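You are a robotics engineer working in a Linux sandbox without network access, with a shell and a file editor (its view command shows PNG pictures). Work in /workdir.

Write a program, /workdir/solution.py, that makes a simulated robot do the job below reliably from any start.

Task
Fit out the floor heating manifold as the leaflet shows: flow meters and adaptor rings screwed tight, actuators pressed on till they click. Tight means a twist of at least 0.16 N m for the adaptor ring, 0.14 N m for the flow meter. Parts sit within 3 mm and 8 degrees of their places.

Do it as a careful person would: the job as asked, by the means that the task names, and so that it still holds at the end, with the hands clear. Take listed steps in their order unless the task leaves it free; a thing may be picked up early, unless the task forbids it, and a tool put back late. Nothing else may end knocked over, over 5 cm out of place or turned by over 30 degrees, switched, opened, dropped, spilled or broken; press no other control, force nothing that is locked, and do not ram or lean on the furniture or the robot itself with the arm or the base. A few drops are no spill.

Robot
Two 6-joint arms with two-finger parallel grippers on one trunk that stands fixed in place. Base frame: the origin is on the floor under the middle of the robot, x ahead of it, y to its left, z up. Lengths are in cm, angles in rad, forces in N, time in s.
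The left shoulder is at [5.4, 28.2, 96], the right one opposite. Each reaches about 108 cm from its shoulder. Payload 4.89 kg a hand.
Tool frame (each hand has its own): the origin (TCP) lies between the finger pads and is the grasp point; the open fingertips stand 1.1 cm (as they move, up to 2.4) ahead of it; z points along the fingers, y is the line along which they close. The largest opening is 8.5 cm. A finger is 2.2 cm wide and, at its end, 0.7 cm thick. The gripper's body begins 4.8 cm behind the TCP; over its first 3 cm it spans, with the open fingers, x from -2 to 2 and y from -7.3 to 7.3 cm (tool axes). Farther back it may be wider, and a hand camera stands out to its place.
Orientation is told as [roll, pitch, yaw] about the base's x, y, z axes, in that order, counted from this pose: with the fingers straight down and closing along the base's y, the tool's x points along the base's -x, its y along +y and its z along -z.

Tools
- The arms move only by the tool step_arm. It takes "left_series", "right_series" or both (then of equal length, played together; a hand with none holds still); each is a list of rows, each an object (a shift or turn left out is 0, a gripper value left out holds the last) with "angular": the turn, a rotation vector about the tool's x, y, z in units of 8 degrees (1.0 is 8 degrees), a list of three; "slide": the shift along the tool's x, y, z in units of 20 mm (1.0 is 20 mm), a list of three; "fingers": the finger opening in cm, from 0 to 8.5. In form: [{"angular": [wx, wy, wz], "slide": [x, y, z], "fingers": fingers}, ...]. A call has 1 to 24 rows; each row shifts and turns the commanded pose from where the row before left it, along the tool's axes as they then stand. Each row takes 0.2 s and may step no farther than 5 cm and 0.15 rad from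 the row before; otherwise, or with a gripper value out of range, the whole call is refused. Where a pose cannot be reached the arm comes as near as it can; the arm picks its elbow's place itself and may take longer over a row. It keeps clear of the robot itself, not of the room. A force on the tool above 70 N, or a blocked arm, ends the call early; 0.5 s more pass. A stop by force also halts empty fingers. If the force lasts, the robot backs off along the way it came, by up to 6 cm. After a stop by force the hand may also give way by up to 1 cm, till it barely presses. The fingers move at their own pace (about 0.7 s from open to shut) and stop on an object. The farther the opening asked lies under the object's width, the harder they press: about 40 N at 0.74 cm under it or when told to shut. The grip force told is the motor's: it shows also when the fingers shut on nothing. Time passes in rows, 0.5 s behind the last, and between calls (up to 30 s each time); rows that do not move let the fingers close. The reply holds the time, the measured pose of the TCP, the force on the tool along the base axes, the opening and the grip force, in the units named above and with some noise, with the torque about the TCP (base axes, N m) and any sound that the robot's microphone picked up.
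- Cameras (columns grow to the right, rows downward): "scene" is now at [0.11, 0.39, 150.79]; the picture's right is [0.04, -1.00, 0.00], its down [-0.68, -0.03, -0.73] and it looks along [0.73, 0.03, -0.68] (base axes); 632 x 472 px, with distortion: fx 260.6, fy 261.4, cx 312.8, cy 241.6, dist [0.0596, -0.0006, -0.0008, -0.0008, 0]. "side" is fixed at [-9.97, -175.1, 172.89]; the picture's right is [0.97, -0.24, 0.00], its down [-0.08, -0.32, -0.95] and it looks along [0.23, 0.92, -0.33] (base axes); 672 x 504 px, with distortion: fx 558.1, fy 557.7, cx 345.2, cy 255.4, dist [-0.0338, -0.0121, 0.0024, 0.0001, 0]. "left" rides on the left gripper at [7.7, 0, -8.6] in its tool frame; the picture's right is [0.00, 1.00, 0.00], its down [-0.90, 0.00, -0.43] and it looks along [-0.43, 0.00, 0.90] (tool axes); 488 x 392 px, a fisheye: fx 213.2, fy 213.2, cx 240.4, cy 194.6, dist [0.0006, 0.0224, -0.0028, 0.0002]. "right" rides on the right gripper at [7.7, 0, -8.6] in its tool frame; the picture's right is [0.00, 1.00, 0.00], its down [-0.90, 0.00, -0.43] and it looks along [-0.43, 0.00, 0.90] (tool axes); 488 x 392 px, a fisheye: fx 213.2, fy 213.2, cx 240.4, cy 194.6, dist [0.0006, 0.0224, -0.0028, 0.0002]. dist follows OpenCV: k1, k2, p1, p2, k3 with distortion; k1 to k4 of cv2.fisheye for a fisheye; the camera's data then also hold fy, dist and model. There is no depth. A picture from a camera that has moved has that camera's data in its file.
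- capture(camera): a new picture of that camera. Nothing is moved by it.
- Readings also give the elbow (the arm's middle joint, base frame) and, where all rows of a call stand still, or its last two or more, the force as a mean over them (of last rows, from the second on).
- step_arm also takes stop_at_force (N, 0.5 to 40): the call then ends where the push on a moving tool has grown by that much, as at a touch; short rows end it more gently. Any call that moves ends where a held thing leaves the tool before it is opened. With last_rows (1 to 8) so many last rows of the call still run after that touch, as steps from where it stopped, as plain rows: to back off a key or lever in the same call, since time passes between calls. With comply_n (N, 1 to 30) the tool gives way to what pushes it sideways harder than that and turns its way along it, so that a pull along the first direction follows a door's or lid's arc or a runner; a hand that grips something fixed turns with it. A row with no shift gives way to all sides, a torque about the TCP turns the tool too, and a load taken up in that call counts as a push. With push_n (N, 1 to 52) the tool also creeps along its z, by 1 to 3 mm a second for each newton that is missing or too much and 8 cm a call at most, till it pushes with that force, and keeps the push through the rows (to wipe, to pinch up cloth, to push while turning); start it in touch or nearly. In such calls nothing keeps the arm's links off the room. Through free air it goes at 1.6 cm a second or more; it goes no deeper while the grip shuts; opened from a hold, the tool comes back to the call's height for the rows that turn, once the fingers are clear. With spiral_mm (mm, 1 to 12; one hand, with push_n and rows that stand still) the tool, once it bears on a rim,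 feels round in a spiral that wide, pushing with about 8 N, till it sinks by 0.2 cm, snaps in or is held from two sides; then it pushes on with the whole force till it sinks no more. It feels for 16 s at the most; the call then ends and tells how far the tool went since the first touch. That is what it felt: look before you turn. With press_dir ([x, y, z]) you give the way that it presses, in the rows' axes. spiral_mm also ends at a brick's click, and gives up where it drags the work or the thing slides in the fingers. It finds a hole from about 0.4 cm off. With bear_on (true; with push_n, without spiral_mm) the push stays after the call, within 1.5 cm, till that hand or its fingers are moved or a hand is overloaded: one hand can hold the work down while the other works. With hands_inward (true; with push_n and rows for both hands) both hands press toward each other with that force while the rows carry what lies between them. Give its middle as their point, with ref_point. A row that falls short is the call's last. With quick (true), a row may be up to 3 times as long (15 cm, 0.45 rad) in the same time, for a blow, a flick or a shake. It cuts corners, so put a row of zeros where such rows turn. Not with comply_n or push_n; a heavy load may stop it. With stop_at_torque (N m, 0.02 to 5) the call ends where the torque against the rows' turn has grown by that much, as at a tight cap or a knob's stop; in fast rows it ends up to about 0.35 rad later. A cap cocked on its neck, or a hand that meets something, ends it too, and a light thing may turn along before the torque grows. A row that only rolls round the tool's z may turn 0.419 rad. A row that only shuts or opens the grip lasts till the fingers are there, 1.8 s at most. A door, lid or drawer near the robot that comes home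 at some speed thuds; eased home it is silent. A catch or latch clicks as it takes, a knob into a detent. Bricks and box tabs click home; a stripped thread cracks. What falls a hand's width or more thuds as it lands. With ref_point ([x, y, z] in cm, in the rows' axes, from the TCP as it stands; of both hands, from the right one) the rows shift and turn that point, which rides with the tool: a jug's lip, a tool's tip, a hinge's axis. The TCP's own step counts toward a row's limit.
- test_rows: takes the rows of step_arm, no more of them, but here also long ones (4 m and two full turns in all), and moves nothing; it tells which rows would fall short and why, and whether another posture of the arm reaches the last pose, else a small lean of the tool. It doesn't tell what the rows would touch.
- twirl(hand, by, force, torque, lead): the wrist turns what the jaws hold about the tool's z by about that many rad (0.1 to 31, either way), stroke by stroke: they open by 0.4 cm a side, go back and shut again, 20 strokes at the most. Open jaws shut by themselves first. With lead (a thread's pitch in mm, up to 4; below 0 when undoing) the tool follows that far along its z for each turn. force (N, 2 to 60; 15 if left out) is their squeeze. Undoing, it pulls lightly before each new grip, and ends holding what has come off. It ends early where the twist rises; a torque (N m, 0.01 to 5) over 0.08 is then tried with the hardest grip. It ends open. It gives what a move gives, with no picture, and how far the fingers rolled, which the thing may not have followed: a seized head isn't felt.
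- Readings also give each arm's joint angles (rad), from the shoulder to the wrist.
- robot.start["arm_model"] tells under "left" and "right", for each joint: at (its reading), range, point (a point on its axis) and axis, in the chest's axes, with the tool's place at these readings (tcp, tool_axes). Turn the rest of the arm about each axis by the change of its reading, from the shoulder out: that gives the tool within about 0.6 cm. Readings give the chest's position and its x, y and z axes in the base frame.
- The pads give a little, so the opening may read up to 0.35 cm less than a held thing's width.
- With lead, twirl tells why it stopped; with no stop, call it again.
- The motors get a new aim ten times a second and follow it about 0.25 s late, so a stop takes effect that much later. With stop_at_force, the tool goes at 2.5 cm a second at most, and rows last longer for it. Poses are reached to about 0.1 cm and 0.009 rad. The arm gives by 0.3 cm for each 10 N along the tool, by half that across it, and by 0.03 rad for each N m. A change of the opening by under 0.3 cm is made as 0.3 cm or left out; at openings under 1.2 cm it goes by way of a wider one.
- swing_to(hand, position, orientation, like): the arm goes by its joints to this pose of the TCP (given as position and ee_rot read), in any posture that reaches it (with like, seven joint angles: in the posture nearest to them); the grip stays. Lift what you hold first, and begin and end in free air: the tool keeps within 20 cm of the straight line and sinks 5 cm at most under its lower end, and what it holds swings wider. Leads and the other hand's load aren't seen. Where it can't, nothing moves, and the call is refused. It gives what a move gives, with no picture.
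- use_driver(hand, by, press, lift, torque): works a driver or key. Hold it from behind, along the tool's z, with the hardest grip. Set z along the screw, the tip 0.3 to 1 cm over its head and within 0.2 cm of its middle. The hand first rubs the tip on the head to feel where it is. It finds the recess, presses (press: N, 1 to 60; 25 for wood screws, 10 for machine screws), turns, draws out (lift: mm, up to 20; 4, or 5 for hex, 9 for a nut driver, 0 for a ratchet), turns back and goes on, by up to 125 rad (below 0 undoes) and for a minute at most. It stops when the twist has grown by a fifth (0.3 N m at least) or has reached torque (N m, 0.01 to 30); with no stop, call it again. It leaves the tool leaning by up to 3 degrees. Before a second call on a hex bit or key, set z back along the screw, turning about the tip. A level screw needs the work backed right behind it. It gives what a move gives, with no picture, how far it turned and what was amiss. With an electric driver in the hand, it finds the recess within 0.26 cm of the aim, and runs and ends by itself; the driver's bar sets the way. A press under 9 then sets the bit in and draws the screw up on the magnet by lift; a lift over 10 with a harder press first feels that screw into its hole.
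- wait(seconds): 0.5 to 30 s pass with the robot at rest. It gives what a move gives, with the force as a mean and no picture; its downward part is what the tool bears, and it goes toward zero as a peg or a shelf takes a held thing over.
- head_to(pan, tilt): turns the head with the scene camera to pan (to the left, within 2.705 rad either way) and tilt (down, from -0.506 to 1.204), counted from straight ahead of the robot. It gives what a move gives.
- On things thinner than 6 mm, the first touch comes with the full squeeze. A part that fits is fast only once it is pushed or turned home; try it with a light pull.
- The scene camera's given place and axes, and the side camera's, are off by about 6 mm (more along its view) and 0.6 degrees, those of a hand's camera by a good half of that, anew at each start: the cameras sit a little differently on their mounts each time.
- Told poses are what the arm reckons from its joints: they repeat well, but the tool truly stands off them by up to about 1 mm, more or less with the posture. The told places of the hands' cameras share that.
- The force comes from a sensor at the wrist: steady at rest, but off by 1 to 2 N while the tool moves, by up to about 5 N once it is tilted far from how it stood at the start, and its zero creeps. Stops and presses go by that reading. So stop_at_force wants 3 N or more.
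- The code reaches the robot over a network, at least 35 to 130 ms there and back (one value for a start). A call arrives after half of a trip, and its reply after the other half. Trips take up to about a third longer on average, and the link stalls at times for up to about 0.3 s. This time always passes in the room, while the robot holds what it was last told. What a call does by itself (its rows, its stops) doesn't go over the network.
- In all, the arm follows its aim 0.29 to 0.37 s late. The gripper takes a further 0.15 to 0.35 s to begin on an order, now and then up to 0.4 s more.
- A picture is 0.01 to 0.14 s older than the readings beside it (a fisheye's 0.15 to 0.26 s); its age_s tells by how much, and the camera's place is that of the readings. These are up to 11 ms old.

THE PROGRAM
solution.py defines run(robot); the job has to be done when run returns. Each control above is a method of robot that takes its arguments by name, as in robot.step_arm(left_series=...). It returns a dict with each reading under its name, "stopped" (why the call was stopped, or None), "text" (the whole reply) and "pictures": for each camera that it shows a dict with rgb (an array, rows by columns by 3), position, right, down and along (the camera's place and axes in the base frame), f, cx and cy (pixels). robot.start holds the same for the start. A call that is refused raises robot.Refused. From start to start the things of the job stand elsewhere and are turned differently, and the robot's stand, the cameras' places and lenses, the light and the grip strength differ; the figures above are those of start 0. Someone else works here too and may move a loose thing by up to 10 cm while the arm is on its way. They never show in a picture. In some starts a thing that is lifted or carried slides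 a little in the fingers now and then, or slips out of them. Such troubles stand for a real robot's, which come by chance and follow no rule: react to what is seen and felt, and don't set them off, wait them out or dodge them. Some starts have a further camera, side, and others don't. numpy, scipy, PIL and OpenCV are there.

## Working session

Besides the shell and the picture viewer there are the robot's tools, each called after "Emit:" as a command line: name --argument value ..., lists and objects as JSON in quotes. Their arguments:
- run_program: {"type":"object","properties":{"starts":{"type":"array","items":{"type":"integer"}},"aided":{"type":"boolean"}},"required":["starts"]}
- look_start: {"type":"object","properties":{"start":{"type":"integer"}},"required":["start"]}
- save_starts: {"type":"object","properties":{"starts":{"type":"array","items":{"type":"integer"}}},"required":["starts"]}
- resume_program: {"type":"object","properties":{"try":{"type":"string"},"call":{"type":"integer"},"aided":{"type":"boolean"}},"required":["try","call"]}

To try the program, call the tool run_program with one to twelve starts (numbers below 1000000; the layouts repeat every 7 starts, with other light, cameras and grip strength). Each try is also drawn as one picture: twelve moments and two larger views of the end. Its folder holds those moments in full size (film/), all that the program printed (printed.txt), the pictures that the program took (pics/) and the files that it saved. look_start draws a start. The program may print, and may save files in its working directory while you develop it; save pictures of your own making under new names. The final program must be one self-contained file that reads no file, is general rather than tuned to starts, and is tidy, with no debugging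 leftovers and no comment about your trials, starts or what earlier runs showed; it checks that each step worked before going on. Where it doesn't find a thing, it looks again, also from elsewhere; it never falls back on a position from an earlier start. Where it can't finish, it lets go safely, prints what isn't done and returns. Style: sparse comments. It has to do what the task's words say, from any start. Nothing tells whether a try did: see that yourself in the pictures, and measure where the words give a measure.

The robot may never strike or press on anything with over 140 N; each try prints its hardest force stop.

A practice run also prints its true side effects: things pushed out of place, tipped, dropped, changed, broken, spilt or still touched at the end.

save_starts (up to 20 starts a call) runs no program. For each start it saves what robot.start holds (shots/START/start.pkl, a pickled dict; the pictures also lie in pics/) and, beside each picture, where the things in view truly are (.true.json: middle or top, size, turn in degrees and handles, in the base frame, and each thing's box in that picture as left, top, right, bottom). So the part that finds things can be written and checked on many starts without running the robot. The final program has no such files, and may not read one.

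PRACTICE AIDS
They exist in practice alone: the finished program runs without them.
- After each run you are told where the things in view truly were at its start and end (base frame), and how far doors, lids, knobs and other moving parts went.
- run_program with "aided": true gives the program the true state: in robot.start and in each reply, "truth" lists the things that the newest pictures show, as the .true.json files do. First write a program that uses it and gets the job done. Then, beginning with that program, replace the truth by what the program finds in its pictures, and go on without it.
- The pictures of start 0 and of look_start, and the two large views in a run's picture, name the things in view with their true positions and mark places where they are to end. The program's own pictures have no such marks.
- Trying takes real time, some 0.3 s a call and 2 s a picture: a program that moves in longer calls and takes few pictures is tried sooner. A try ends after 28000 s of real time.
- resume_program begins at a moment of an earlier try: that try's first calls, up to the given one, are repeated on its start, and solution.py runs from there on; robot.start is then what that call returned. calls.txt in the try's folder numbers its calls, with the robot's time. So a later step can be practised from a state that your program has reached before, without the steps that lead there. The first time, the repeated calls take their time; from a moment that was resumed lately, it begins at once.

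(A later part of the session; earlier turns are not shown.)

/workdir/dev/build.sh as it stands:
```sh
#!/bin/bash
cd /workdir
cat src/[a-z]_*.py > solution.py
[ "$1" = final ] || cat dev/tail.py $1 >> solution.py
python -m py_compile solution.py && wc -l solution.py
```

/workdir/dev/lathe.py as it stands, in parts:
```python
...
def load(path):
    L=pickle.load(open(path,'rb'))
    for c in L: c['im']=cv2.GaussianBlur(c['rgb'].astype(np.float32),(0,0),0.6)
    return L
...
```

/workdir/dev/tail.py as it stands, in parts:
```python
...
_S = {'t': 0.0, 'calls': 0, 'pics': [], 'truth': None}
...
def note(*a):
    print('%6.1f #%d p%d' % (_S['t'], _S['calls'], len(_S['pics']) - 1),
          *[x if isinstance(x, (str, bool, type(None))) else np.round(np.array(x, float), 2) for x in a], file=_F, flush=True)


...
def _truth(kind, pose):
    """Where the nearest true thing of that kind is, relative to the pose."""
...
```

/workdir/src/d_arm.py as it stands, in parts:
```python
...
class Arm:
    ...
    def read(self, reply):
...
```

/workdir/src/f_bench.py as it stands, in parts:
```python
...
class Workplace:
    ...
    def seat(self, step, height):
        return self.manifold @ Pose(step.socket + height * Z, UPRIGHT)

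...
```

```bash
cd /workdir; cat src/f_bench.py
```

```text
# ---------------------------------------------------------------- finding the way about the bench

def note(*a): pass


class Workplace:
    """What stands where on the bench, and how the hands get about and look."""

    def __init__(self, robot):
        self.robot = robot
        self.arms = [Arm(robot, 'right'), Arm(robot, 'left')]
        self.manifold = self.tray = self.on_bench = self.active = None
        self.parts = []

    @property
    def bench(self):
        return self.manifold.p[2] if self.manifold else BENCH_HEIGHT

    def grid(self, height):
        return plan_grid((45, 112), (-75, 66), self.bench + height, 0.5)

    def seat(self, step, height):
        return self.manifold @ Pose(step.socket + height * Z, UPRIGHT)

    def scenery(self, without=None):
        solids = [s.at(self.manifold) for s in MANIFOLD] + ([TRAY.at(self.tray)] if self.tray else [])
        return solids + [s for part in self.parts if part is not without for s in part.solids]

    def obstacles(self, without=None, socket=None):
        """The scenery and the bench. The fingertips may come close to flat tops."""
        solids = [s.at(self.manifold) for s in MANIFOLD
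                  if socket is None or norm((s.pose.p - socket)[:2]) > 0.1 or not s.round]
        solids += [TRAY.at(self.tray + -0.5 * Z)] if self.tray else []
        solids.append(slab(self.bench - 0.5))
        return solids + [s for part in self.parts if part is not without for s in part.solids]

    def over_tray(self, point):
        return bool(self.tray) and TRAY.at(self.tray).distance(np.r_[point[:2], self.bench + 1]) < 0

    def missing(self):
        counts = Counter(step.kind.name for step in STEPS) - Counter(part.kind.name for part in self.parts)
        return [kind for kind in KINDS if kind.name in counts]

    # -------- moving

    def parking(self, arm):
        return Pose(np.array([52, -48 * arm.sign, self.bench + 32]), attitude(0, 0))

    def use(self, arm):
        if self.active not in (None, arm):
            self.travel(self.active, self.parking(self.active))
        self.active = arm

    def travel(self, arm, goal, fingers=None):
        """Takes the hand up, across and down to the goal."""
        solids = self.obstacles() + [slab(self.bench + 7.5)]
        here, gap = arm.tool, max(arm.gap, fingers or 0)
        carried = arm.hold @ arm.load.kind.shape.skin if arm.load else np.zeros((0, 3))
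        for height in np.arange(min(here.p[2], goal.p[2], self.bench + 38), self.bench + 40, 1.5):
            across = arm.between(*(p + max(height - p.p[2], 0) * Z for p in (here, goal)))
            if all(arm.clearance(pose, gap, solids, carried) > 1.2 for pose in across):
                break
        if norm(across[0].p - here.p) < 0.1:
            across = across[1:]
        elif gap > arm.gap + 0.3:
            arm.move(across[:1], rest=0)
            across = across[1:]
        arm.move(across + [goal] * bool(norm(across[-1].p - goal.p) > 0.01), fingers)
        if arm.stopped or norm(arm.tool.p - goal.p) > 1:
            raise Trouble(f'the {arm.side} hand did not get through')

    def move_both(self, goals):
        goals = [[arm.within_reach(goal)] for arm, goal in zip(self.arms, goals)]
        count = max(len(rows_through(arm.tool, goal)) for arm, goal in zip(self.arms, goals))
        right, left = ([{**row, 'fingers': 8.5} for row in rows_through(arm.tool, goal, least=count) + [{}] * 2]
                       for arm, goal in zip(self.arms, goals))
        for i in range(0, count + 2, 24):
            reply = self.robot.step_arm(right_series=right[i:i + 24], left_series=left[i:i + 24])
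            for arm in self.arms:
                arm.read(reply)

    # -------- looking

    def survey(self, shift=0.0):
        """Pictures of the whole bench from both hands."""
        self.use(None)
        pictures = []
        for x, y, z, yaw, tilt in ((73, 43, 25, 0, 0), (90, 43, 24, 0, .1), (90, 19, 24, 0, .1),
                                   (74, 17, 27, 0, 0), (84, 20, 25, 1.5, 0)):
            self.move_both([Pose(np.array([x + shift, (shift - y) * arm.sign, self.bench + z]),
                                 attitude(yaw * arm.sign, tilt)) for arm in self.arms])
            pictures += [arm.look() for arm in self.arms]
        self.move_both([self.parking(arm) for arm in self.arms])
        return pictures

    def viewpoint(self, arm, target, yaw, tilt, distance, solids):
        axes = attitude(arm.heading(target) + yaw, tilt)
        pose = arm.within_reach(Pose(target - distance * axes[:, 2], axes))
        while arm.clearance(pose, 8.5, solids) < 2.5:
            pose = arm.within_reach(pose + 1.5 * Z)
        return pose

    def view(self, arm, pose):
        self.use(arm)
        self.travel(arm, pose, 8.5)
        return arm.look()

    def close_views(self, target, part=None, arm=None, count=3):
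        """Pictures of the target from clear and different ways."""
        arm = arm or self.arms[int(target[1] > 0)]
        probes = target + np.vstack([1.2 * UPRIGHT, -0.8 * UPRIGHT])
        scenery, solids = self.scenery(part), self.obstacles() + [slab(self.bench + 4)]
        options, chosen = [], []
        for yaw, tilt in product(np.arange(-2.4, 2.5, 0.8), (-0.3, 0.1, 0.5, 0.9)):
            pose = self.viewpoint(arm, target, yaw, tilt, 6, solids)
            camera = pose @ arm.mount
            sight = unit(target - camera.p)
            if arm.slack(pose) > 1 and arm.roll(pose) < 2.8 and sight @ camera.R[:, 2] > 0.8:
                worth = unhidden(probes, camera.p, scenery).mean() - 0.03 * (norm(target - camera.p) + abs(yaw))
                options.append((worth, sight, yaw, pose))
        for _ in range(min(count, len(options))):
            chosen.append(max(options, key=lambda o: o[0] - sum(0.6 * ramp(o[1] @ c[1], 0.6, 1) for c in chosen)))
        return [self.view(arm, pose) for *_, pose in sorted(chosen, key=itemgetter(2))]

    def side_views(self):
        """Pictures of what the manifold and the tray hide from above."""
        return [picture for x, y in product((-1, 6, 13), (-10, 1, 14))
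                for picture in self.close_views(self.manifold @ (x, y, 1.5), count=1)]

    # -------- finding things

    def calibrate(self, arm, overview):
        target = self.manifold @ (3, np.clip(-40 * arm.sign - self.manifold.p[1], -3, 6), 9.6)
        views = ((0, .75, 7), (0, 0, 6), (-1.5, 0, 7), (1.5, 0, 7), (.6, .5, 6), (-.6, .5, 8))
        pictures = [self.view(arm, self.viewpoint(arm, target, -yaw * arm.sign, *rest, self.obstacles()))
                    for yaw, *rest in views]
        seen, agreement = calibrate(arm, pictures + overview, self.manifold, MANIFOLD)
        note('calibrated', arm.side, seen.p, agreement, arm.mount.p)
        if agreement < 0.55:
            raise Trouble(f'the {arm.side} camera does not agree with the manifold')
        return seen

    def find_manifold(self, shift):
        self.manifold = None
        pictures = self.survey(shift)
        score, pose = spot_manifold(pictures, self.bench)
        note('manifold', score, pose.p)
        if score < 0.4:
            raise Trouble('the manifold is not to be seen')
        right, left = self.arms
        self.manifold = pose
        self.manifold = self.calibrate(left, pictures[5:8:2])
        right.offset = right.offset + self.manifold.p - self.calibrate(right, pictures[4:7:2]).p
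        self.on_bench = bench_map(pictures, self.grid(0))
        return pictures

    def spots(self, kind, pictures, height):
        """Where the kind's colours show at that height, apart from known things."""
        grid, scenery = self.grid(height), self.scenery()
        level = np.zeros(grid.shape[:2])
        level[self.on_bench] = tone_map(pictures, grid[self.on_bench], scenery)[:, kind.tones].sum(1)
        points = [p for p in blobs(level, grid, kind.shape.radius, 14) if min(s.distance(p) for s in scenery) > 0.3]
        if kind is METERS and self.tray:
            points += list(self.tray @ METER_HOLES + height * Z)
        return points

    def is_free(self, point):
        return all(s.distance(point) > 0.5 for part in self.parts for s in part.solids)

    def add(self, part):
        self.parts.append(part)
        dials = [part.pose.p for kind in DIALS for part in self.parts if part.kind is kind and not part.step]
        if not self.tray and len(dials) == 2 and abs(norm(dials[1] - dials[0]) - 7) < 1:
            along = unit((dials[1] - dials[0]) * (1, 1, 0))
            self.tray = Pose(np.r_[np.mean(dials, 0)[:2], self.bench], np.array([np.cross(along, Z), along, Z]).T)

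    def take_stock(self, pictures):
        """Adds the parts that the pictures plainly show standing as they were laid out."""
        for kinds in (DIALS, [kind for kind in KINDS if kind not in DIALS]):
            scenery = self.scenery()
            found = [(*best_shift(kind, Pose(point - kind.band * Z, UPRIGHT), pictures, scenery, 1.4, 0.2), kind)
                     for kind in kinds for point in self.spots(kind, pictures, kind.stand + kind.band)]
            for score, pose, kind in sorted(found, key=SCORE, reverse=True):
                part = Part(kind, pose)
                if score > 0.7 and kind in self.missing() and self.is_free(part.middle):
                    self.add(part)
                    note('found', kind.name, pose.p, score)

    def poses_at(self, kind, point, step, yaws):
        """The ways in which a part may rest at the point: in the step's socket, or on a flat top."""
        if point[2] > self.bench + 8:
            heights = np.r_[step.home, np.arange(step.rest, step.clear + 0.3, 0.6)]
            return [self.seat(step, height) for height in heights] if kind is step.kind else []
        below = np.r_[point[:2], self.bench]
        poses = [Pose(below + kind.stand * Z, UPRIGHT)] if kind.stand else []
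        return poses + [lying(kind, below + 2.6 * self.over_tray(point) * Z, tilt, yaw) for tilt in kind.rests
                        for yaw in np.arange(1 if tilt in (UP, DOWN) else yaws) * 2 * np.pi / yaws]

    def examine(self, point, step):
        """Looks closely at the point and adds the missing part that lies there, if any."""
        pictures, scenery, found = self.close_views(point), self.scenery(), []
        for kind in self.missing():
            guesses = [best_shift(kind, pose, pictures, scenery, 1.8, 0.2)
                       for pose in self.poses_at(kind, point, step, 24)]
            for _, guess in sorted(guesses, key=SCORE)[-4:]:
                part = Part(kind, fit_pose(kind.shape, guess, pictures, scenery))
                part.settle(guess)
                found.append((best_shift(kind, part.pose, pictures, scenery, 0.1, 0.1)[0], part))
        score, part = max(found, key=SCORE, default=(0, None))
        note('examined', point, [f[0] for f in found], [f[1].tilt for f in found], part and part.kind.name, part and part.pose.p, part and part.pose.R[:, 2])
        if score > 0.62 and self.is_free(part.middle):
            off = part.pose.p - self.seat(step, step.rest).p
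            if part.kind is step.kind and norm(off[:2]) < 0.4 and -1 < off[2] < 0.3 and part.tilt < 0.3:
                part.pose, part.step = self.seat(step, step.rest), step
            self.add(part)

    def search(self, pictures, step):
        """Finds the missing parts however they lie, looking from more places as needed."""
        examined = []
        for more in (list, self.side_views, lambda: self.survey(4)):
            if not self.missing():
                break
            pictures = pictures + more()
            scenery, found = self.scenery(), []
            for kind in self.missing():
                points = self.spots(kind, pictures, 2)[:10] + self.spots(kind, pictures, 4.5)[:6]
                for point in points + [self.seat(step, 1).p]:
                    guesses = [best_shift(kind, pose, pictures, scenery, 1.5, 0.3)
                               for pose in self.poses_at(kind, point, step, 12)]
                    found += [(score, Part(kind, pose)) for score, pose in sorted(guesses, key=SCORE)[-1:]]
            limit = len(examined) + len(STEPS) - len(self.parts) + 2
            note('candidates', [f[0] for f in sorted(found, key=SCORE)[-5:]])
            for score, part in sorted(found, key=SCORE, reverse=True):
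                fresh = all(norm(part.middle - point) > 2 for point in examined) and self.is_free(part.middle)
                if score > 0.3 and fresh and part.kind in self.missing() and len(examined) < limit:
                    examined.append(part.middle)
                    self.examine(part.middle, step)

    def look_again(self, step):
        pictures = self.survey()
        self.parts = [part for part in self.parts if part.step is not step]
        self.parts = [part for part in self.parts if part.step
                      or best_shift(part.kind, part.pose, pictures, self.scenery(part), 0.3, 0.15)[0] > 0.45]
        note('missing', *[kind.name for kind in self.missing()])
        self.search(pictures, step)

    def locate(self, part, pictures):
        """Corrects a part's place by the pictures; says whether it is still about there."""
        shape, scenery = part.kind.shape, self.scenery(part)
        score, pose = best_shift(part.kind, part.pose, pictures, scenery, 1.0, 0.1)
        note('locate', part.kind.name, score, pose.p - part.pose.p)
        if score > 0.6:
            x, _ = adjust([0, 0], lambda x: [(p, shape, pose + (*x, 0), scenery) for p in pictures], (2, 1.4), 1)
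            part.pose = pose + (*x, 0)
        return score > 0.6

    def sight_socket(self, step, picture):
        """How far the manifold near this socket shows off its place, for the arm as it stands."""
        arm = picture.arm
        shapes = [(shape, self.manifold @ Pose(p, UPRIGHT)) for shape, p in SOCKETS]
        shapes += [(part.kind.shape, part.pose) for part in self.parts if part.step]
        shapes = [s for s in shapes if norm((s[1].p - self.manifold @ step.socket)[:2]) < 7]
        hiding = self.scenery()
        if arm.load:
            hiding += Part(arm.load.kind, arm.tool @ arm.hold).solids

        def sights(x):
            moved = [s._replace(pose=s.pose + (*x, 0)) for s in hiding]
            return [(picture, shape, pose + (*x, 0), moved) for shape, pose in shapes]

        x, agreement = adjust([0, 0], sights, (3, 2, 1.4), 10)
        note('socket', x, agreement)
        return np.r_[x, 0] if agreement > 0.4 and norm(x) < 0.4 else np.zeros(3)

    def shows_home(self, part, pictures):
        step = part.step
        heights = np.arange(-0.4, step.clear - step.home + 0.3, 0.05)
        scores = likeness(part.kind, self.seat(step, step.home), pictures, self.scenery(part), np.outer(heights, Z))
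        note('verify', heights[scores.argmax()], scores.max())
        return scores.max() > 0.55 and heights[scores.argmax()] < 0.28

    def free_spots(self, part):
        """Open places on the bench, well within reach and from its edge."""
        grid = self.grid(0)[::4, ::4].reshape(-1, 3)
        room = distance_transform_edt(self.on_bench, 0.5)[::4, ::4].ravel() - 1
        for solid in self.scenery(part):
            room = np.minimum(room, solid.distance(grid + solid.pose.p[2] * Z - self.bench * Z))
        worth = np.minimum(room, 9) - 0.06 * norm(grid - part.pose.p) - 0.2 * np.abs(grid[:, 0] - 70)
        spots = []
        for point in grid[np.argsort(-worth)[:60]]:
            if all(norm(point - spot) > 7 for spot in spots):
                spots.append(point)
        return spots[:2]
```

```bash
cd /workdir; cat src/g_job.py; cat dev/tail.py; cat dev/lib.py
```

```text
# ---------------------------------------------------------------- the job

def yaws_between(first, last, pace):
    return np.linspace(first, last, int(abs(last - first) / pace) + 2)[1:]


class Job(Workplace):
    ATTEMPTS = 6
    THREAD = 6 * np.pi
    TIGHT, FIRM = 0.2, 0.3

    def __init__(self, robot):
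        super().__init__(robot)
        self.way = None

    def arm_choice(self):
        return [(0.1 * (arm is not self.active), arm) for arm in self.arms]

    def source(self, part):
        height = part.pose.p[2] - self.bench
        in_hole = part.tilt < 0.5 and (height > 7 or (height < 2.3 and self.over_tray(part.pose.p)))
        return part, self.obstacles(part), not in_hole

    # -------- carrying

    def pick(self, plan):
        arm, part, kind = plan.arm, plan.part, plan.part.kind
        planned = part.pose.p
        tips = plan.pick[-1] @ (fingertip(kind.width) * Z)
        rise = max(self.bench + 9.5 - tips[2], 5) * Z
        self.use(arm)
        self.travel(arm, plan.pick[-1] + rise, 7)
        if not self.locate(part, [arm.look()]):
            if not self.locate(part, self.close_views(part.middle, part, arm, 2)):
                self.parts.remove(part)
                raise Trouble(f'the {kind.name} is no longer where it was')
            self.travel(arm, plan.pick[-1] + rise, 7)
        self.parts.remove(part)
        self.way = way = [pose + (part.pose.p - planned) for pose in plan.pick]
        arm.move([way[-1] + rise], kind.width + PLAY, rest=4)
        arm.move(way[::-1], step=0.5, stop_at_force=6)
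        note('at grip', arm.tool.p - way[0].p, arm.force)
        if arm.stopped and norm(arm.tool.p - way[0].p) > 0.25:
            raise Trouble(f'the fingers met something on their way to the {kind.name}')
        arm.grip(kind)
        arm.load, arm.hold, arm.span = part, plan.hold, arm.gap
        arm.move(way[1:] + [way[-1] + 2.5 * Z], step=0.8, rest=0)

    def set_down(self, arm, way):
        if norm((arm.tool.p - way[-1].p)[:2]) > 1 and arm.tool.p[2] > way[-1].p[2] + 1:
            self.travel(arm, way[-1] + 4 * Z)
        self.way = way
        arm.move([*way[:0:-1], way[0] + -0.4 * Z], step=0.4, stop_at_force=4)
        self.back_out(arm)

    def back_out(self, arm):
        if arm.shut:
            arm.release()
        if self.way and arm.tool.p[2] < self.way[-1].p[2]:
            arm.move(self.way[-1:], step=0.8, rest=0)
        arm.rise(5)

    def let_go(self):
        """Empties the working hand without dropping anything."""
        arm = self.active
        if arm:
            arm.span = None
            arm.play([{}] * 4)
            if arm.load and arm.gap > 0.5:
                arm.hold = arm.hold @ Pose(-2 * Z, UPRIGHT)
                self.set_down(arm, self.way)
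            else:
                self.back_out(arm)

    def rearrange(self, parts, step):
        """Takes a part that lies badly to an open place, the right way up if one grip can do that."""
        kind = step.kind
        for tilt, part in product([t for t in kind.rests if t != DOWN], parts):
            goals = [lying(kind, spot, tilt, yaw) for spot in self.free_spots(part)
                     for yaw in ((np.pi, np.pi / 2, -np.pi / 2) if tilt else (0,))]
            plan = plan_carry(self.arm_choice(), side_grips(kind, part.tilt, tilt), [self.source(part)],
                              goals, self.obstacles(part))
            if plan:
                note('rearrange', part.tilt, tilt, plan.arm.side, plan.cost, np.arccos(-plan.pick[0].R[2, 2]), np.arccos(-plan.put[0].R[2, 2]), plan.put[0].p)
                self.pick(plan)
                self.set_down(plan.arm, plan.put)
                self.examine(Part(kind, plan.put[0] @ plan.hold).middle, step)
                return
        raise Trouble(f'no {kind.name} can be got at')

    def bring(self, step):
        kind = step.kind
        for _ in range(4):
            parts = [part for part in self.parts if part.kind is kind and not part.step]
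            if not parts:
                raise Trouble(f'no {kind.name} is to be seen')
            ready = [part for part in parts if part.tilt < 0.15 or UP not in kind.rests]
            sources = [self.source(part) for part in ready]
            grips = [(cost, grip) for cost, grip in socket_grips(kind)
                     if all(lean_and_height(kind, grip, part.tilt)[1] > 0.25 for part in ready)]
            plan = plan_carry(self.arm_choice(), grips, sources, [self.seat(step, step.rest)],
                              self.obstacles(socket=step.socket))
            if plan:
                note('plan', kind.name, plan.arm.side, plan.cost, 'tilt', np.arccos(-plan.hold.R[2, 2]), len(plan.pick))
                self.pick(plan)
                return self.put(step, plan)
            self.rearrange(parts, step)
        raise Trouble(f'the {kind.name} does not come to lie well')

    def put(self, step, plan):
        arm, part, kind = plan.arm, plan.part, step.kind
        clear = (step.clear - step.rest + 0.4) * Z
        self.travel(arm, plan.put[0] + clear + 1.1 * Z)
        picture = arm.look()
        slide, agreement = slide_in_hand(picture, kind, arm.hold)
        note('hold', slide, agreement)
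        if agreement < 0.4:
            raise Trouble(f'the {kind.name} has turned in the fingers')
        tool = plan.put[0] + self.sight_socket(step, picture) + -slide * Z
        arm.clicked = False
        arm.move([tool + clear, tool + -0.6 * Z], step=0.3, stop_at_force=8)
        note('put', arm.tool.p - tool.p, arm.force)
        if arm.tool.p[2] > tool.p[2] + 0.28:
            arm.push_down(12, 8, spiral_mm=4)
            note('spiral', arm.tool.p - tool.p, arm.force, arm.stopped)
        if arm.tool.p[2] > tool.p[2] + 0.35:
            raise Trouble(f'the {kind.name} did not go in')
        arm.release()
        part.pose, part.step = self.seat(step, step.rest), step
        self.parts.append(part)
        arm.rise(5)
        return part

    # -------- fastening

    def close_in(self, part):
        """Brings the open fingers round a seated part. Gives the arm, the span of yaws in which it
        can turn, and the tool's pose by yaw and by the part's height."""
        step = part.step
        arm, grip, low, high = plan_strokes(self.arm_choice(), part.kind, self.seat(step, step.home),
                                            self.obstacles(part, step.socket))
        note('strokes', arm.side, np.arccos(-grip.R[2, 2]), low, high)
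        shift = np.zeros(3)

        def tool(yaw, height):
            return spun(self.seat(step, height), yaw) @ grip + shift

        self.use(arm)
        self.travel(arm, tool((low + high) / 2, step.rest + 5), part.kind.width + PLAY)
        shift = self.sight_socket(step, arm.look())
        arm.move([tool((low + high) / 2, step.rest)], step=0.5, stop_at_force=6)
        if arm.stopped:
            raise Trouble(f'the fingers met something beside the {part.kind.name}')
        return arm, low, high, tool

    def screw(self, part):
        step, axis = part.step, part.pose.p
        arm, low, high, tool = self.close_in(part)
        yaw, turned, twists = (low + high) / 2, 0.0, [0]
        for _ in range(int(2.5 * self.THREAD / (high - low)) + 2):
            height = np.interp(turned, (0, self.THREAD), (step.rest, step.home))
            arm.move([tool(y, height) for y in yaws_between(yaw, high, 0.147)], chained=True)
            e0, f0 = arm.tool.p - arm.aim.p, arm.force
            idle = arm.twist(axis)
            arm.grip(part.kind)
            f1 = arm.force
            near_end = turned + high - low > self.THREAD - 1.5
            arm.move([tool(y, height - 0.4) for y in yaws_between(high, low, 0.07 if near_end else 0.147)],
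                     chained=True, stop_at_torque=0.15)
            yaw = high + Rotation.from_matrix(arm.tool.R @ tool(high, 0).R.T).as_rotvec()[2]
            turned += high - yaw
            note('stroke', turned, e0, f1 - f0, arm.force - f0, arm.twist(axis) - idle, arm.gap)
            twists = [0] if arm.stopped else []
            while 0 < len(twists) < 12 and max(twists) < self.FIRM and yaw > low:
                yaw -= 0.05
                arm.move([tool(yaw, height - 0.2)], rest=3, chained=True)
                twists.append(arm.twist(axis) - idle)
            note('twists', twists) if twists else None
            arm.fingers(part.kind.width + PLAY)
            if max(twists, default=0) > (self.TIGHT if len(twists) == 12 else self.FIRM):
                arm.rise(5)
                return
        raise Trouble(f'the {part.kind.name} does not get tight')

    def press(self, part):
        if any(arm.clicked for arm in self.arms):
            return
        top = part.pose @ ((part.kind.shape.height + fingertip(0)) * Z)
        arm = max(self.arms, key=lambda a: a.slack(Pose(top, FLIP)) + 5 * (a is self.active))
        tool = Pose(top, attitude(arm.heading(top), 0))
        self.use(arm)
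        self.travel(arm, tool + 3 * Z, 0)
        arm.move([tool + self.sight_socket(part.step, arm.look()) + -0.6 * Z], step=0.3, stop_at_force=5)
        note('touch', arm.tool.p - tool.p, arm.force)
        for force in (34, 50):
            if not arm.clicked:
                arm.push_down(force, 12)
                note('press', arm.tool.p - tool.p, arm.force, arm.clicked)
        arm.rise(5)
        if not arm.clicked:
            self.tug(part)

    def tug(self, part):
        arm, low, high, tool = self.close_in(part)
        idle = arm.force[2]
        arm.grip(part.kind)
        arm.move([tool((low + high) / 2, part.step.rest + 0.35)], step=0.2, chained=True)
        holds = arm.force[2] < idle - 3
        note('tug', arm.force[2] - idle)
        arm.move([tool((low + high) / 2, part.step.rest)], step=0.2, chained=True)
        self.back_out(arm)
        if not holds:
            raise Trouble(f'the {part.kind.name} has not clicked on')

    # -------- the whole

    def fit(self, step):
        part = next((part for part in self.parts if part.step is step), None) or self.bring(step)
        if step.kind in (METERS, RINGS):
            self.screw(part)
        elif step.kind is ACTUATORS:
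            self.press(part)
        part.pose = self.seat(step, step.home)
        if not (self.active and self.shows_home(part, [self.active.look()])
                or self.shows_home(part, self.close_views(part.middle, part, self.active))):
            raise Trouble(f'the {step.kind.name} does not sit right')

    def insist(self, action, recover):
        for attempt in range(self.ATTEMPTS):
            try:
                if attempt:
                    self.let_go()
                    recover()
                return action(attempt)
            except (Trouble, self.robot.Refused) as trouble:
                note('TROUBLE', str(trouble))
                print(f'Trouble: {trouble}.')
        raise Trouble('the trouble does not go away')

    def run(self):
        to_do = list(STEPS)
        try:
            pictures = self.insist(lambda attempt: self.find_manifold((0, -4, 4)[attempt % 3]), list)
            self.take_stock(pictures)
            self.insist(lambda _: self.search(pictures, to_do[0]), list)
            while to_do:
                for arm in self.arms:
                    arm.clicked = False
                self.insist(lambda _: self.fit(to_do[0]), lambda: self.look_again(to_do[0]))
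                to_do.pop(0)
        except Trouble:
            print('Not fitted: ' + ', '.join(step.kind.name for step in to_do) + '.')
            with suppress(Trouble, self.robot.Refused):
                self.let_go()
        with suppress(Trouble, self.robot.Refused):
            self.use(None)


def run(robot):
    Job(robot).run()


# ======== development only
import pickle as _pickle, time as _time, traceback as _tb
np.set_printoptions(suppress=True, linewidth=200, precision=2)
_S = {'t': 0.0, 'calls': 0, 'pics': [], 'truth': None}
_F = open('notes.txt', 'w')


def note(*a):
    print('%6.1f #%d p%d' % (_S['t'], _S['calls'], len(_S['pics']) - 1),
          *[x if isinstance(x, (str, bool, type(None))) else np.round(np.array(x, float), 2) for x in a], file=_F, flush=True)


class _Spy:
    def __init__(self, robot):
        self._r = robot

    def __getattr__(self, name):
        f = getattr(self._r, name)
        if name in ('start', 'Refused') or not callable(f):
            return f

        def call(**k):
            r = f(**k)
            _S['calls'] += 1
            _S['t'] = r.get('t', _S['t']) or _S['t']
            if r.get('truth'):
                _S['truth'] = r['truth']
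            extra = [l for l in r.get('text', '').split('\n') if 'heard' in l]
            if r.get('stopped') or extra:
                note('    [reply]', str(r.get('stopped'))[:110], ' '.join(extra)[-80:])
            return r
        return call


_look = Arm.look


def _logged_look(self):
    p = _look(self)
    c = {k: v for k, v in p.shot.items()}
    c.update(side=self.side, p=self.reading.p, R=self.reading.R, gap=self.gap, truth=_S['truth'], t=_S['t'],
             offset=self.offset.copy(), mount=tuple(self.mount), calls=_S['calls'],
             load=self.load and (self.load.kind.name, tuple(self.hold)))
    job = _S.get('job')
    if job and job.manifold:
        c.update(manifold=tuple(job.manifold), tray=job.tray and tuple(job.tray),
                 parts=[(q.kind.name, tuple(q.pose), q.step is not None, q is self.load) for q in job.parts])
    _S['pics'].append(c)
    return p


Arm.look = _logged_look


def run(robot):
    t0 = _time.process_time()
    try:
        _S['job'] = job = Job(_Spy(robot))
        job.run()
    except Exception:
        print(_tb.format_exc()[-900:])
    finally:
        note('end', _time.process_time() - t0)
        _pickle.dump(_S['pics'], open('log.pkl', 'wb'))


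def _truth(kind, pose):
    """Where the nearest true thing of that kind is, relative to the pose."""
    mid = pose @ (kind.shape.height / 2 * Z)
    ts = [t for t in _S['truth'] or () if kind.name in t['name']]
    if not ts:
        return 'no truth'
    t = min(ts, key=lambda t: norm(np.array(t['centre']) - mid))
    return 'TRUE %s tilt %s yaw %s' % (np.round(np.array(t['centre']) - mid, 2), t['tilt'], t['yaw'])
import glob, pickle, time, sys
from PIL import Image
for f in sorted(glob.glob('/workdir/src/[a-z]_*.py')): exec(compile(open(f).read(), f, 'exec'))
np.set_printoptions(suppress=True,linewidth=170,precision=2)
class FA:
    def __init__(s,c):
        s.offset=np.zeros(3); s.side=c['side']
        s.mount=Pose(c['p'],c['R']).inverse()@Pose(np.array(c['position']),np.array([c['right'],c['down'],c['along']]).T)
def pics(path):
    L=pickle.load(open(path,'rb')); A={}; out=[]
    for c in L:
        a=A.setdefault(c['side'],FA(c)); a.reading=Pose(c['p'],c['R']); a.gap=c['gap']; out.append(Picture(a,c))
    return A,out
def survey(s): return pics(glob.glob('/workdir/runs/0[01][09]_start%d/log.pkl'%s)[0])
def sheet(ims, cols=4, path='/tmp/a.png', labels=None):
    h=max(i.shape[0] for i in ims); w=max(i.shape[1] for i in ims)
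    rows=(len(ims)+cols-1)//cols
    W=np.zeros((rows*h,cols*w,3),np.uint8)
    for k,im in enumerate(ims):
        im=np.ascontiguousarray(im).copy()
        if labels is not None: cv2.putText(im,str(labels[k]),(3,14),0,0.45,(0,255,0),1)
        W[k//cols*h:k//cols*h+im.shape[0],k%cols*w:k%cols*w+im.shape[1]]=im
    Image.fromarray(W).save(path)
def over(pic,shape,pose,scenery=(),size=200):
    c=pose@(shape.height/2*Z); o=pic.pixels(c); r=max(14,(np.hypot(shape.radius,shape.height/2)+0.6)*213/norm(pic.camera.p-c)); S=size/2/r
    im=cv2.warpAffine(pic.shot['rgb'],np.array([[1/S,0,o[0]-r],[0,1/S,o[1]-r]]),(size,size),flags=cv2.INTER_CUBIC|cv2.WARP_INVERSE_MAP)
    for p in pic.edges(shape,pose,scenery)[1]: cv2.circle(im,tuple(np.round((p-o+r)*S).astype(int)),1,(0,255,255),-1)
    return im
KIND={k.name:k for k in [METERS,COLLARS,RED_DIAL,BLUE_DIAL,INSERTS,RINGS,ACTUATORS]}
class LA:
    def __init__(s,c,last):
        s.side=c['side']; s.offset=last['offset']; s.mount=Pose(*last['mount']); s.reading=Pose(c['p'],c['R']); s.gap=c['gap']
def runpics(name,idx=None):
    L=pickle.load(open('/workdir/runs/%s/log.pkl'%name,'rb')); last={c['side']:c for c in L}
    return {i:Picture(LA(c,last[c['side']]),c) for i,c in enumerate(L) if idx is None or i in idx}
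def state(pic):
    c=pic.shot; M=Pose(*c['manifold']); parts=[Part(KIND[n],Pose(*p)) for n,p,f,h in c['parts'] if not h]
    for q,r in zip(parts,[r for r in c['parts'] if not r[3]]): q.step=r[2]
    return M,parts
def scen(pic,*without):
    M,parts=state(pic); c=pic.shot
    return [s.at(M) for s in MANIFOLD]+([TRAY.at(Pose(*c['tray']))] if c['tray'] else [])+[s for q in parts if all(norm(q.pose.p-w)>0.5 for w in without) for s in q.solids]
def crop(pic,c,r,size=200):
    o=pic.pixels(c); r=r*213/norm(pic.camera.p-c); S=size/2/r
    return cv2.warpAffine(pic.shot['rgb'],np.array([[1/S,0,o[0]-r],[0,1/S,o[1]-r]]),(size,size),flags=cv2.INTER_CUBIC|cv2.WARP_INVERSE_MAP)
```

```bash
cd /workdir; python - <<'E'
s=open('dev/tail.py').read()
s=s.replace("""def note(*a):
    print(""","""def note(*a):
    if a[0] in ('stroke', 'verify', 'put', 'press') and _S['truth']:
        job = _S['job']
        ps = [q for q in job.parts if q.step]
        if a[0] == 'put':
            a = (*a, _truth(job.active.load.kind, job.active.tool @ job.active.hold))
        elif ps:
            a = (*a, _truth(ps[-1].kind, job.seat(ps[-1].step, ps[-1].step.home)))
    print(""")
open('dev/tail.py','w').write(s)
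E
dev/build.sh
```

```text
1486 solution.py
```

Emit:
run_program --starts '[0,1,4,5]' --aided true

```text
start 0: the program ran to its end; ended at 1321 s after 559 calls; force stops 0; side effects: none; picture: runs/013_start0/film.png
truly, at the start (base frame, cm): valve insert middle [72.6, 37.0, 75.5], turned -69.0 degrees; locking collar middle [80.4, -22.7, 75.1], turned -83.0 degrees; valve insert middle [64.1, 27.3, 75.5], turned -83.0 degrees; locking collar middle [73.1, -26.3, 75.1], turned -100.0 degrees; valve insert middle [73.1, 10.7, 75.5], turned -54.0 degrees; locking collar middle [68.3, -33.7, 75.1], turned -51.0 degrees; red thermometer middle [92.7, -26.7, 76.2], turned -101.0 degrees; blue thermometer middle [94.0, -19.9, 76.2], turned -101.0 degrees; adaptor ring middle [73.2, 43.7, 74.9], turned -122.0 degrees; zone actuator middle [94.7, 29.6, 76.6], turned -71.0 degrees; flow meter middle [99.8, -18.9, 78.8], turned -101.0 degrees; adaptor ring middle [72.0, 26.7, 74.9], turned -103.0 degrees; zone actuator middle [90.1, 36.6, 76.6], turned -111.0 degrees; flow meter middle [98.8, -24.3, 78.8], turned -101.0 degrees; adaptor ring middle [81.3, 19.7, 74.9], turned -63.0 degrees; zone actuator middle [86.3, 29.2, 76.6], turned -91.0 degrees
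truly, at the end (base frame, cm): valve insert middle [79.5, 4.5, 83.5], turned -99.0 degrees; locking collar middle [90.5, 4.5, 86.4], turned -32.0 degrees; valve insert middle [79.5, -1.5, 83.5], turned -104.0 degrees; locking collar middle [90.4, -7.6, 86.4], turned -70.0 degrees; valve insert middle [79.5, -7.5, 83.5], turned -53.0 degrees; locking collar middle [90.4, -1.6, 86.4], turned -2.0 degrees; red thermometer middle [90.5, 10.5, 85.8], turned -111.0 degrees; blue thermometer middle [79.5, 10.5, 83.8], turned -10.0 degrees; adaptor ring middle [79.5, -1.5, 83.4], turned -162.0 degrees; zone actuator middle [79.5, 4.5, 86.2], turned -111.0 degrees; flow meter middle [90.5, 4.5, 87.4], turned -61.0 degrees; adaptor ring middle [79.5, -7.5, 83.4], turned -125.0 degrees; zone actuator middle [79.5, -1.5, 86.2], turned -161.0 degrees; flow meter middle [90.5, -1.5, 87.4], turned -80.0 degrees; adaptor ring middle [79.5, 4.5, 83.4], turned -152.0 degrees; zone actuator middle [79.5, -7.5, 86.2], turned -122.0 degrees

start 1: the program ran to its end; ended at 1330 s after 545 calls; force stops 0; side effects: none; picture: runs/013_start1/film.png
truly, at the start (base frame, cm): valve insert middle [73.5, 49.5, 75.5], turned -106.0 degrees; locking collar middle [71.3, -4.0, 75.1], turned -69.0 degrees; valve insert middle [66.3, 36.3, 75.5], turned -73.0 degrees; locking collar middle [68.6, -12.9, 75.1], turned -84.0 degrees; valve insert middle [67.8, 23.2, 75.5], turned -68.0 degrees; locking collar middle [72.4, -28.3, 75.1], turned -98.0 degrees; red thermometer middle [79.5, -22.1, 76.2], turned -103.0 degrees; blue thermometer middle [81.1, -15.2, 76.2], turned -103.0 degrees; adaptor ring middle [85.0, 51.1, 74.9], turned -103.0 degrees; zone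 actuator middle [96.5, 37.2, 76.6], turned -58.0 degrees; flow meter middle [86.9, -14.5, 78.8], turned -103.0 degrees; adaptor ring middle [79.4, 44.4, 74.9], turned -107.0 degrees; zone actuator middle [92.4, 46.6, 76.6], turned -86.0 degrees; flow meter middle [85.7, -19.8, 78.8], turned -103.0 degrees; adaptor ring middle [73.4, 34.3, 74.9], turned -108.0 degrees; zone actuator middle [83.6, 24.9, 76.6], turned -67.0 degrees
truly, at the end (base frame, cm): valve insert middle [79.5, 2.5, 83.5], turned -147.0 degrees; locking collar middle [90.4, 8.5, 86.4], turned -79.0 degrees; valve insert middle [79.5, 8.5, 83.5], turned -95.0 degrees; locking collar middle [90.4, 2.5, 86.4], turned -105.0 degrees; valve insert middle [79.5, 14.5, 83.5], turned -78.0 degrees; locking collar middle [90.4, 14.5, 86.4], turned -98.0 degrees; red thermometer middle [90.5, 20.5, 85.8], turned -92.0 degrees; blue thermometer middle [79.5, 20.4, 83.8], turned -112.0 degrees; adaptor ring middle [79.5, 8.5, 83.4], turned -133.0 degrees; zone actuator middle [79.5, 8.5, 86.2], turned -107.0 degrees; flow meter middle [90.5, 8.5, 87.4], turned -82.0 degrees; adaptor ring middle [79.5, 2.5, 83.4], turned -134.0 degrees; zone actuator middle [79.5, 2.5, 86.2], turned -116.0 degrees; flow meter middle [90.5, 14.5, 87.4], turned -82.0 degrees; adaptor ring middle [79.5, 14.5, 83.4], turned -118.0 degrees; zone actuator middle [79.5, 14.5, 86.2], turned -107.0 degrees
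Trouble: the fingers missed the valve insert.

start 4: the program ran to its end; ended at 1375 s after 555 calls; force stops 0; side effects: none; picture: runs/013_start4/film.png
truly, at the start (base frame, cm): valve insert middle [73.7, 26.2, 75.5], turned -115.0 degrees; locking collar middle [64.7, -31.8, 75.1], turned -82.0 degrees; valve insert middle [74.8, 19.1, 75.5], turned -84.0 degrees; locking collar middle [77.5, -27.6, 75.1], turned -64.0 degrees; locking collar middle [79.9, -35.6, 75.1], turned -102.0 degrees; red thermometer middle [91.3, -41.3, 76.2], turned -95.0 degrees; blue thermometer middle [91.9, -34.3, 76.2], turned -95.0 degrees; adaptor ring middle [87.4, 20.7, 74.9], turned -79.0 degrees; zone actuator middle [88.2, 30.2, 76.6], turned -79.0 degrees; flow meter middle [97.5, -32.8, 78.8], turned -95.0 degrees; adaptor ring middle [74.0, 9.6, 74.9], turned -111.0 degrees; zone actuator middle [98.4, 18.9, 76.6], turned -118.0 degrees; flow meter middle [97.1, -38.3, 78.8], turned -95.0 degrees; adaptor ring middle [82.0, 9.7, 74.9], turned -115.0 degrees; zone actuator middle [88.6, 10.3, 76.6], turned -93.0 degrees; flow meter middle [96.6, -43.8, 78.8], turned -95.0 degrees
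truly, at the end (base frame, cm): locking collar middle [90.4, -17.6, 86.4], turned -52.0 degrees; locking collar middle [90.6, -5.5, 86.4], turned -75.0 degrees; locking collar middle [90.5, -11.6, 86.4], turned -52.0 degrees; red thermometer middle [90.5, 0.5, 85.8], turned -35.0 degrees; blue thermometer middle [79.5, 0.4, 83.8], turned -35.0 degrees; adaptor ring middle [79.5, -11.5, 83.4], turned -99.0 degrees; zone actuator middle [79.5, -17.5, 86.2], turned -109.0 degrees; flow meter middle [90.5, -5.5, 87.4], turned -55.0 degrees; adaptor ring middle [79.5, -17.5, 83.4], turned -96.0 degrees; zone actuator middle [79.5, -11.5, 86.2], turned -149.0 degrees; flow meter middle [90.5, -11.5, 87.4], turned -85.0 degrees; adaptor ring middle [79.5, -5.5, 83.4], turned 179.0 degrees; zone actuator middle [79.5, -5.5, 86.2], turned -72.0 degrees; flow meter middle [90.5, -17.5, 87.4], turned -116.0 degrees

start 5: the program ran to its end; ended at 1427 s after 570 calls; force stops 0; side effects: none; picture: runs/013_start5/film.png
truly, at the start (base frame, cm): valve insert middle [74.2, 13.0, 75.5], turned -112.0 degrees; locking collar middle [77.7, -38.4, 75.1], turned -87.0 degrees; locking collar middle [65.3, -40.1, 75.1], turned -74.0 degrees; valve insert middle [67.5, 3.0, 75.5], turned -60.0 degrees; locking collar middle [78.9, -59.3, 75.1], turned -98.0 degrees; red thermometer middle [88.1, -47.8, 76.2], turned -71.0 degrees; blue thermometer middle [85.8, -41.1, 76.2], turned -71.0 degrees; adaptor ring middle [67.7, 15.4, 74.9], turned -62.0 degrees; zone actuator middle [90.0, 21.7, 76.6], turned -72.0 degrees; flow meter middle [90.3, -37.5, 78.8], turned -71.0 degrees; adaptor ring middle [86.2, 10.5, 74.9], turned -93.0 degrees; zone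 actuator middle [97.3, 13.9, 76.6], turned -64.0 degrees; flow meter middle [92.1, -42.7, 78.8], turned -71.0 degrees; adaptor ring middle [74.7, 7.5, 74.9], turned -100.0 degrees; zone actuator middle [90.7, 1.2, 76.6], turned -97.0 degrees; flow meter middle [93.9, -47.9, 78.8], turned -71.0 degrees
truly, at the end (base frame, cm): locking collar middle [90.5, -15.6, 86.4], turned -108.0 degrees; valve insert middle [79.4, -15.5, 83.5], turned -155.0 degrees; locking collar middle [90.5, -27.5, 86.4], turned -33.0 degrees; locking collar middle [90.6, -21.6, 86.4], turned -49.0 degrees; red thermometer middle [90.5, -9.5, 85.8], turned -21.0 degrees; blue thermometer middle [79.5, -9.6, 83.8], turned -11.0 degrees; adaptor ring middle [79.5, -21.5, 83.4], turned -79.0 degrees; zone actuator middle [79.5, -21.5, 86.2], turned -112.0 degrees; flow meter middle [90.5, -15.5, 87.4], turned 180.0 degrees; adaptor ring middle [79.5, -15.5, 83.4], turned -114.0 degrees; zone actuator middle [79.5, -27.5, 86.2], turned -94.0 degrees; flow meter middle [90.5, -21.5, 87.4], turned -20.0 degrees; adaptor ring middle [79.5, -27.5, 83.4], turned -130.0 degrees; zone actuator middle [79.5, -15.5, 86.2], turned -65.0 degrees; flow meter middle [90.5, -27.5, 87.4], turned -51.0 degrees
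Trouble: the fingers missed the valve insert.
```

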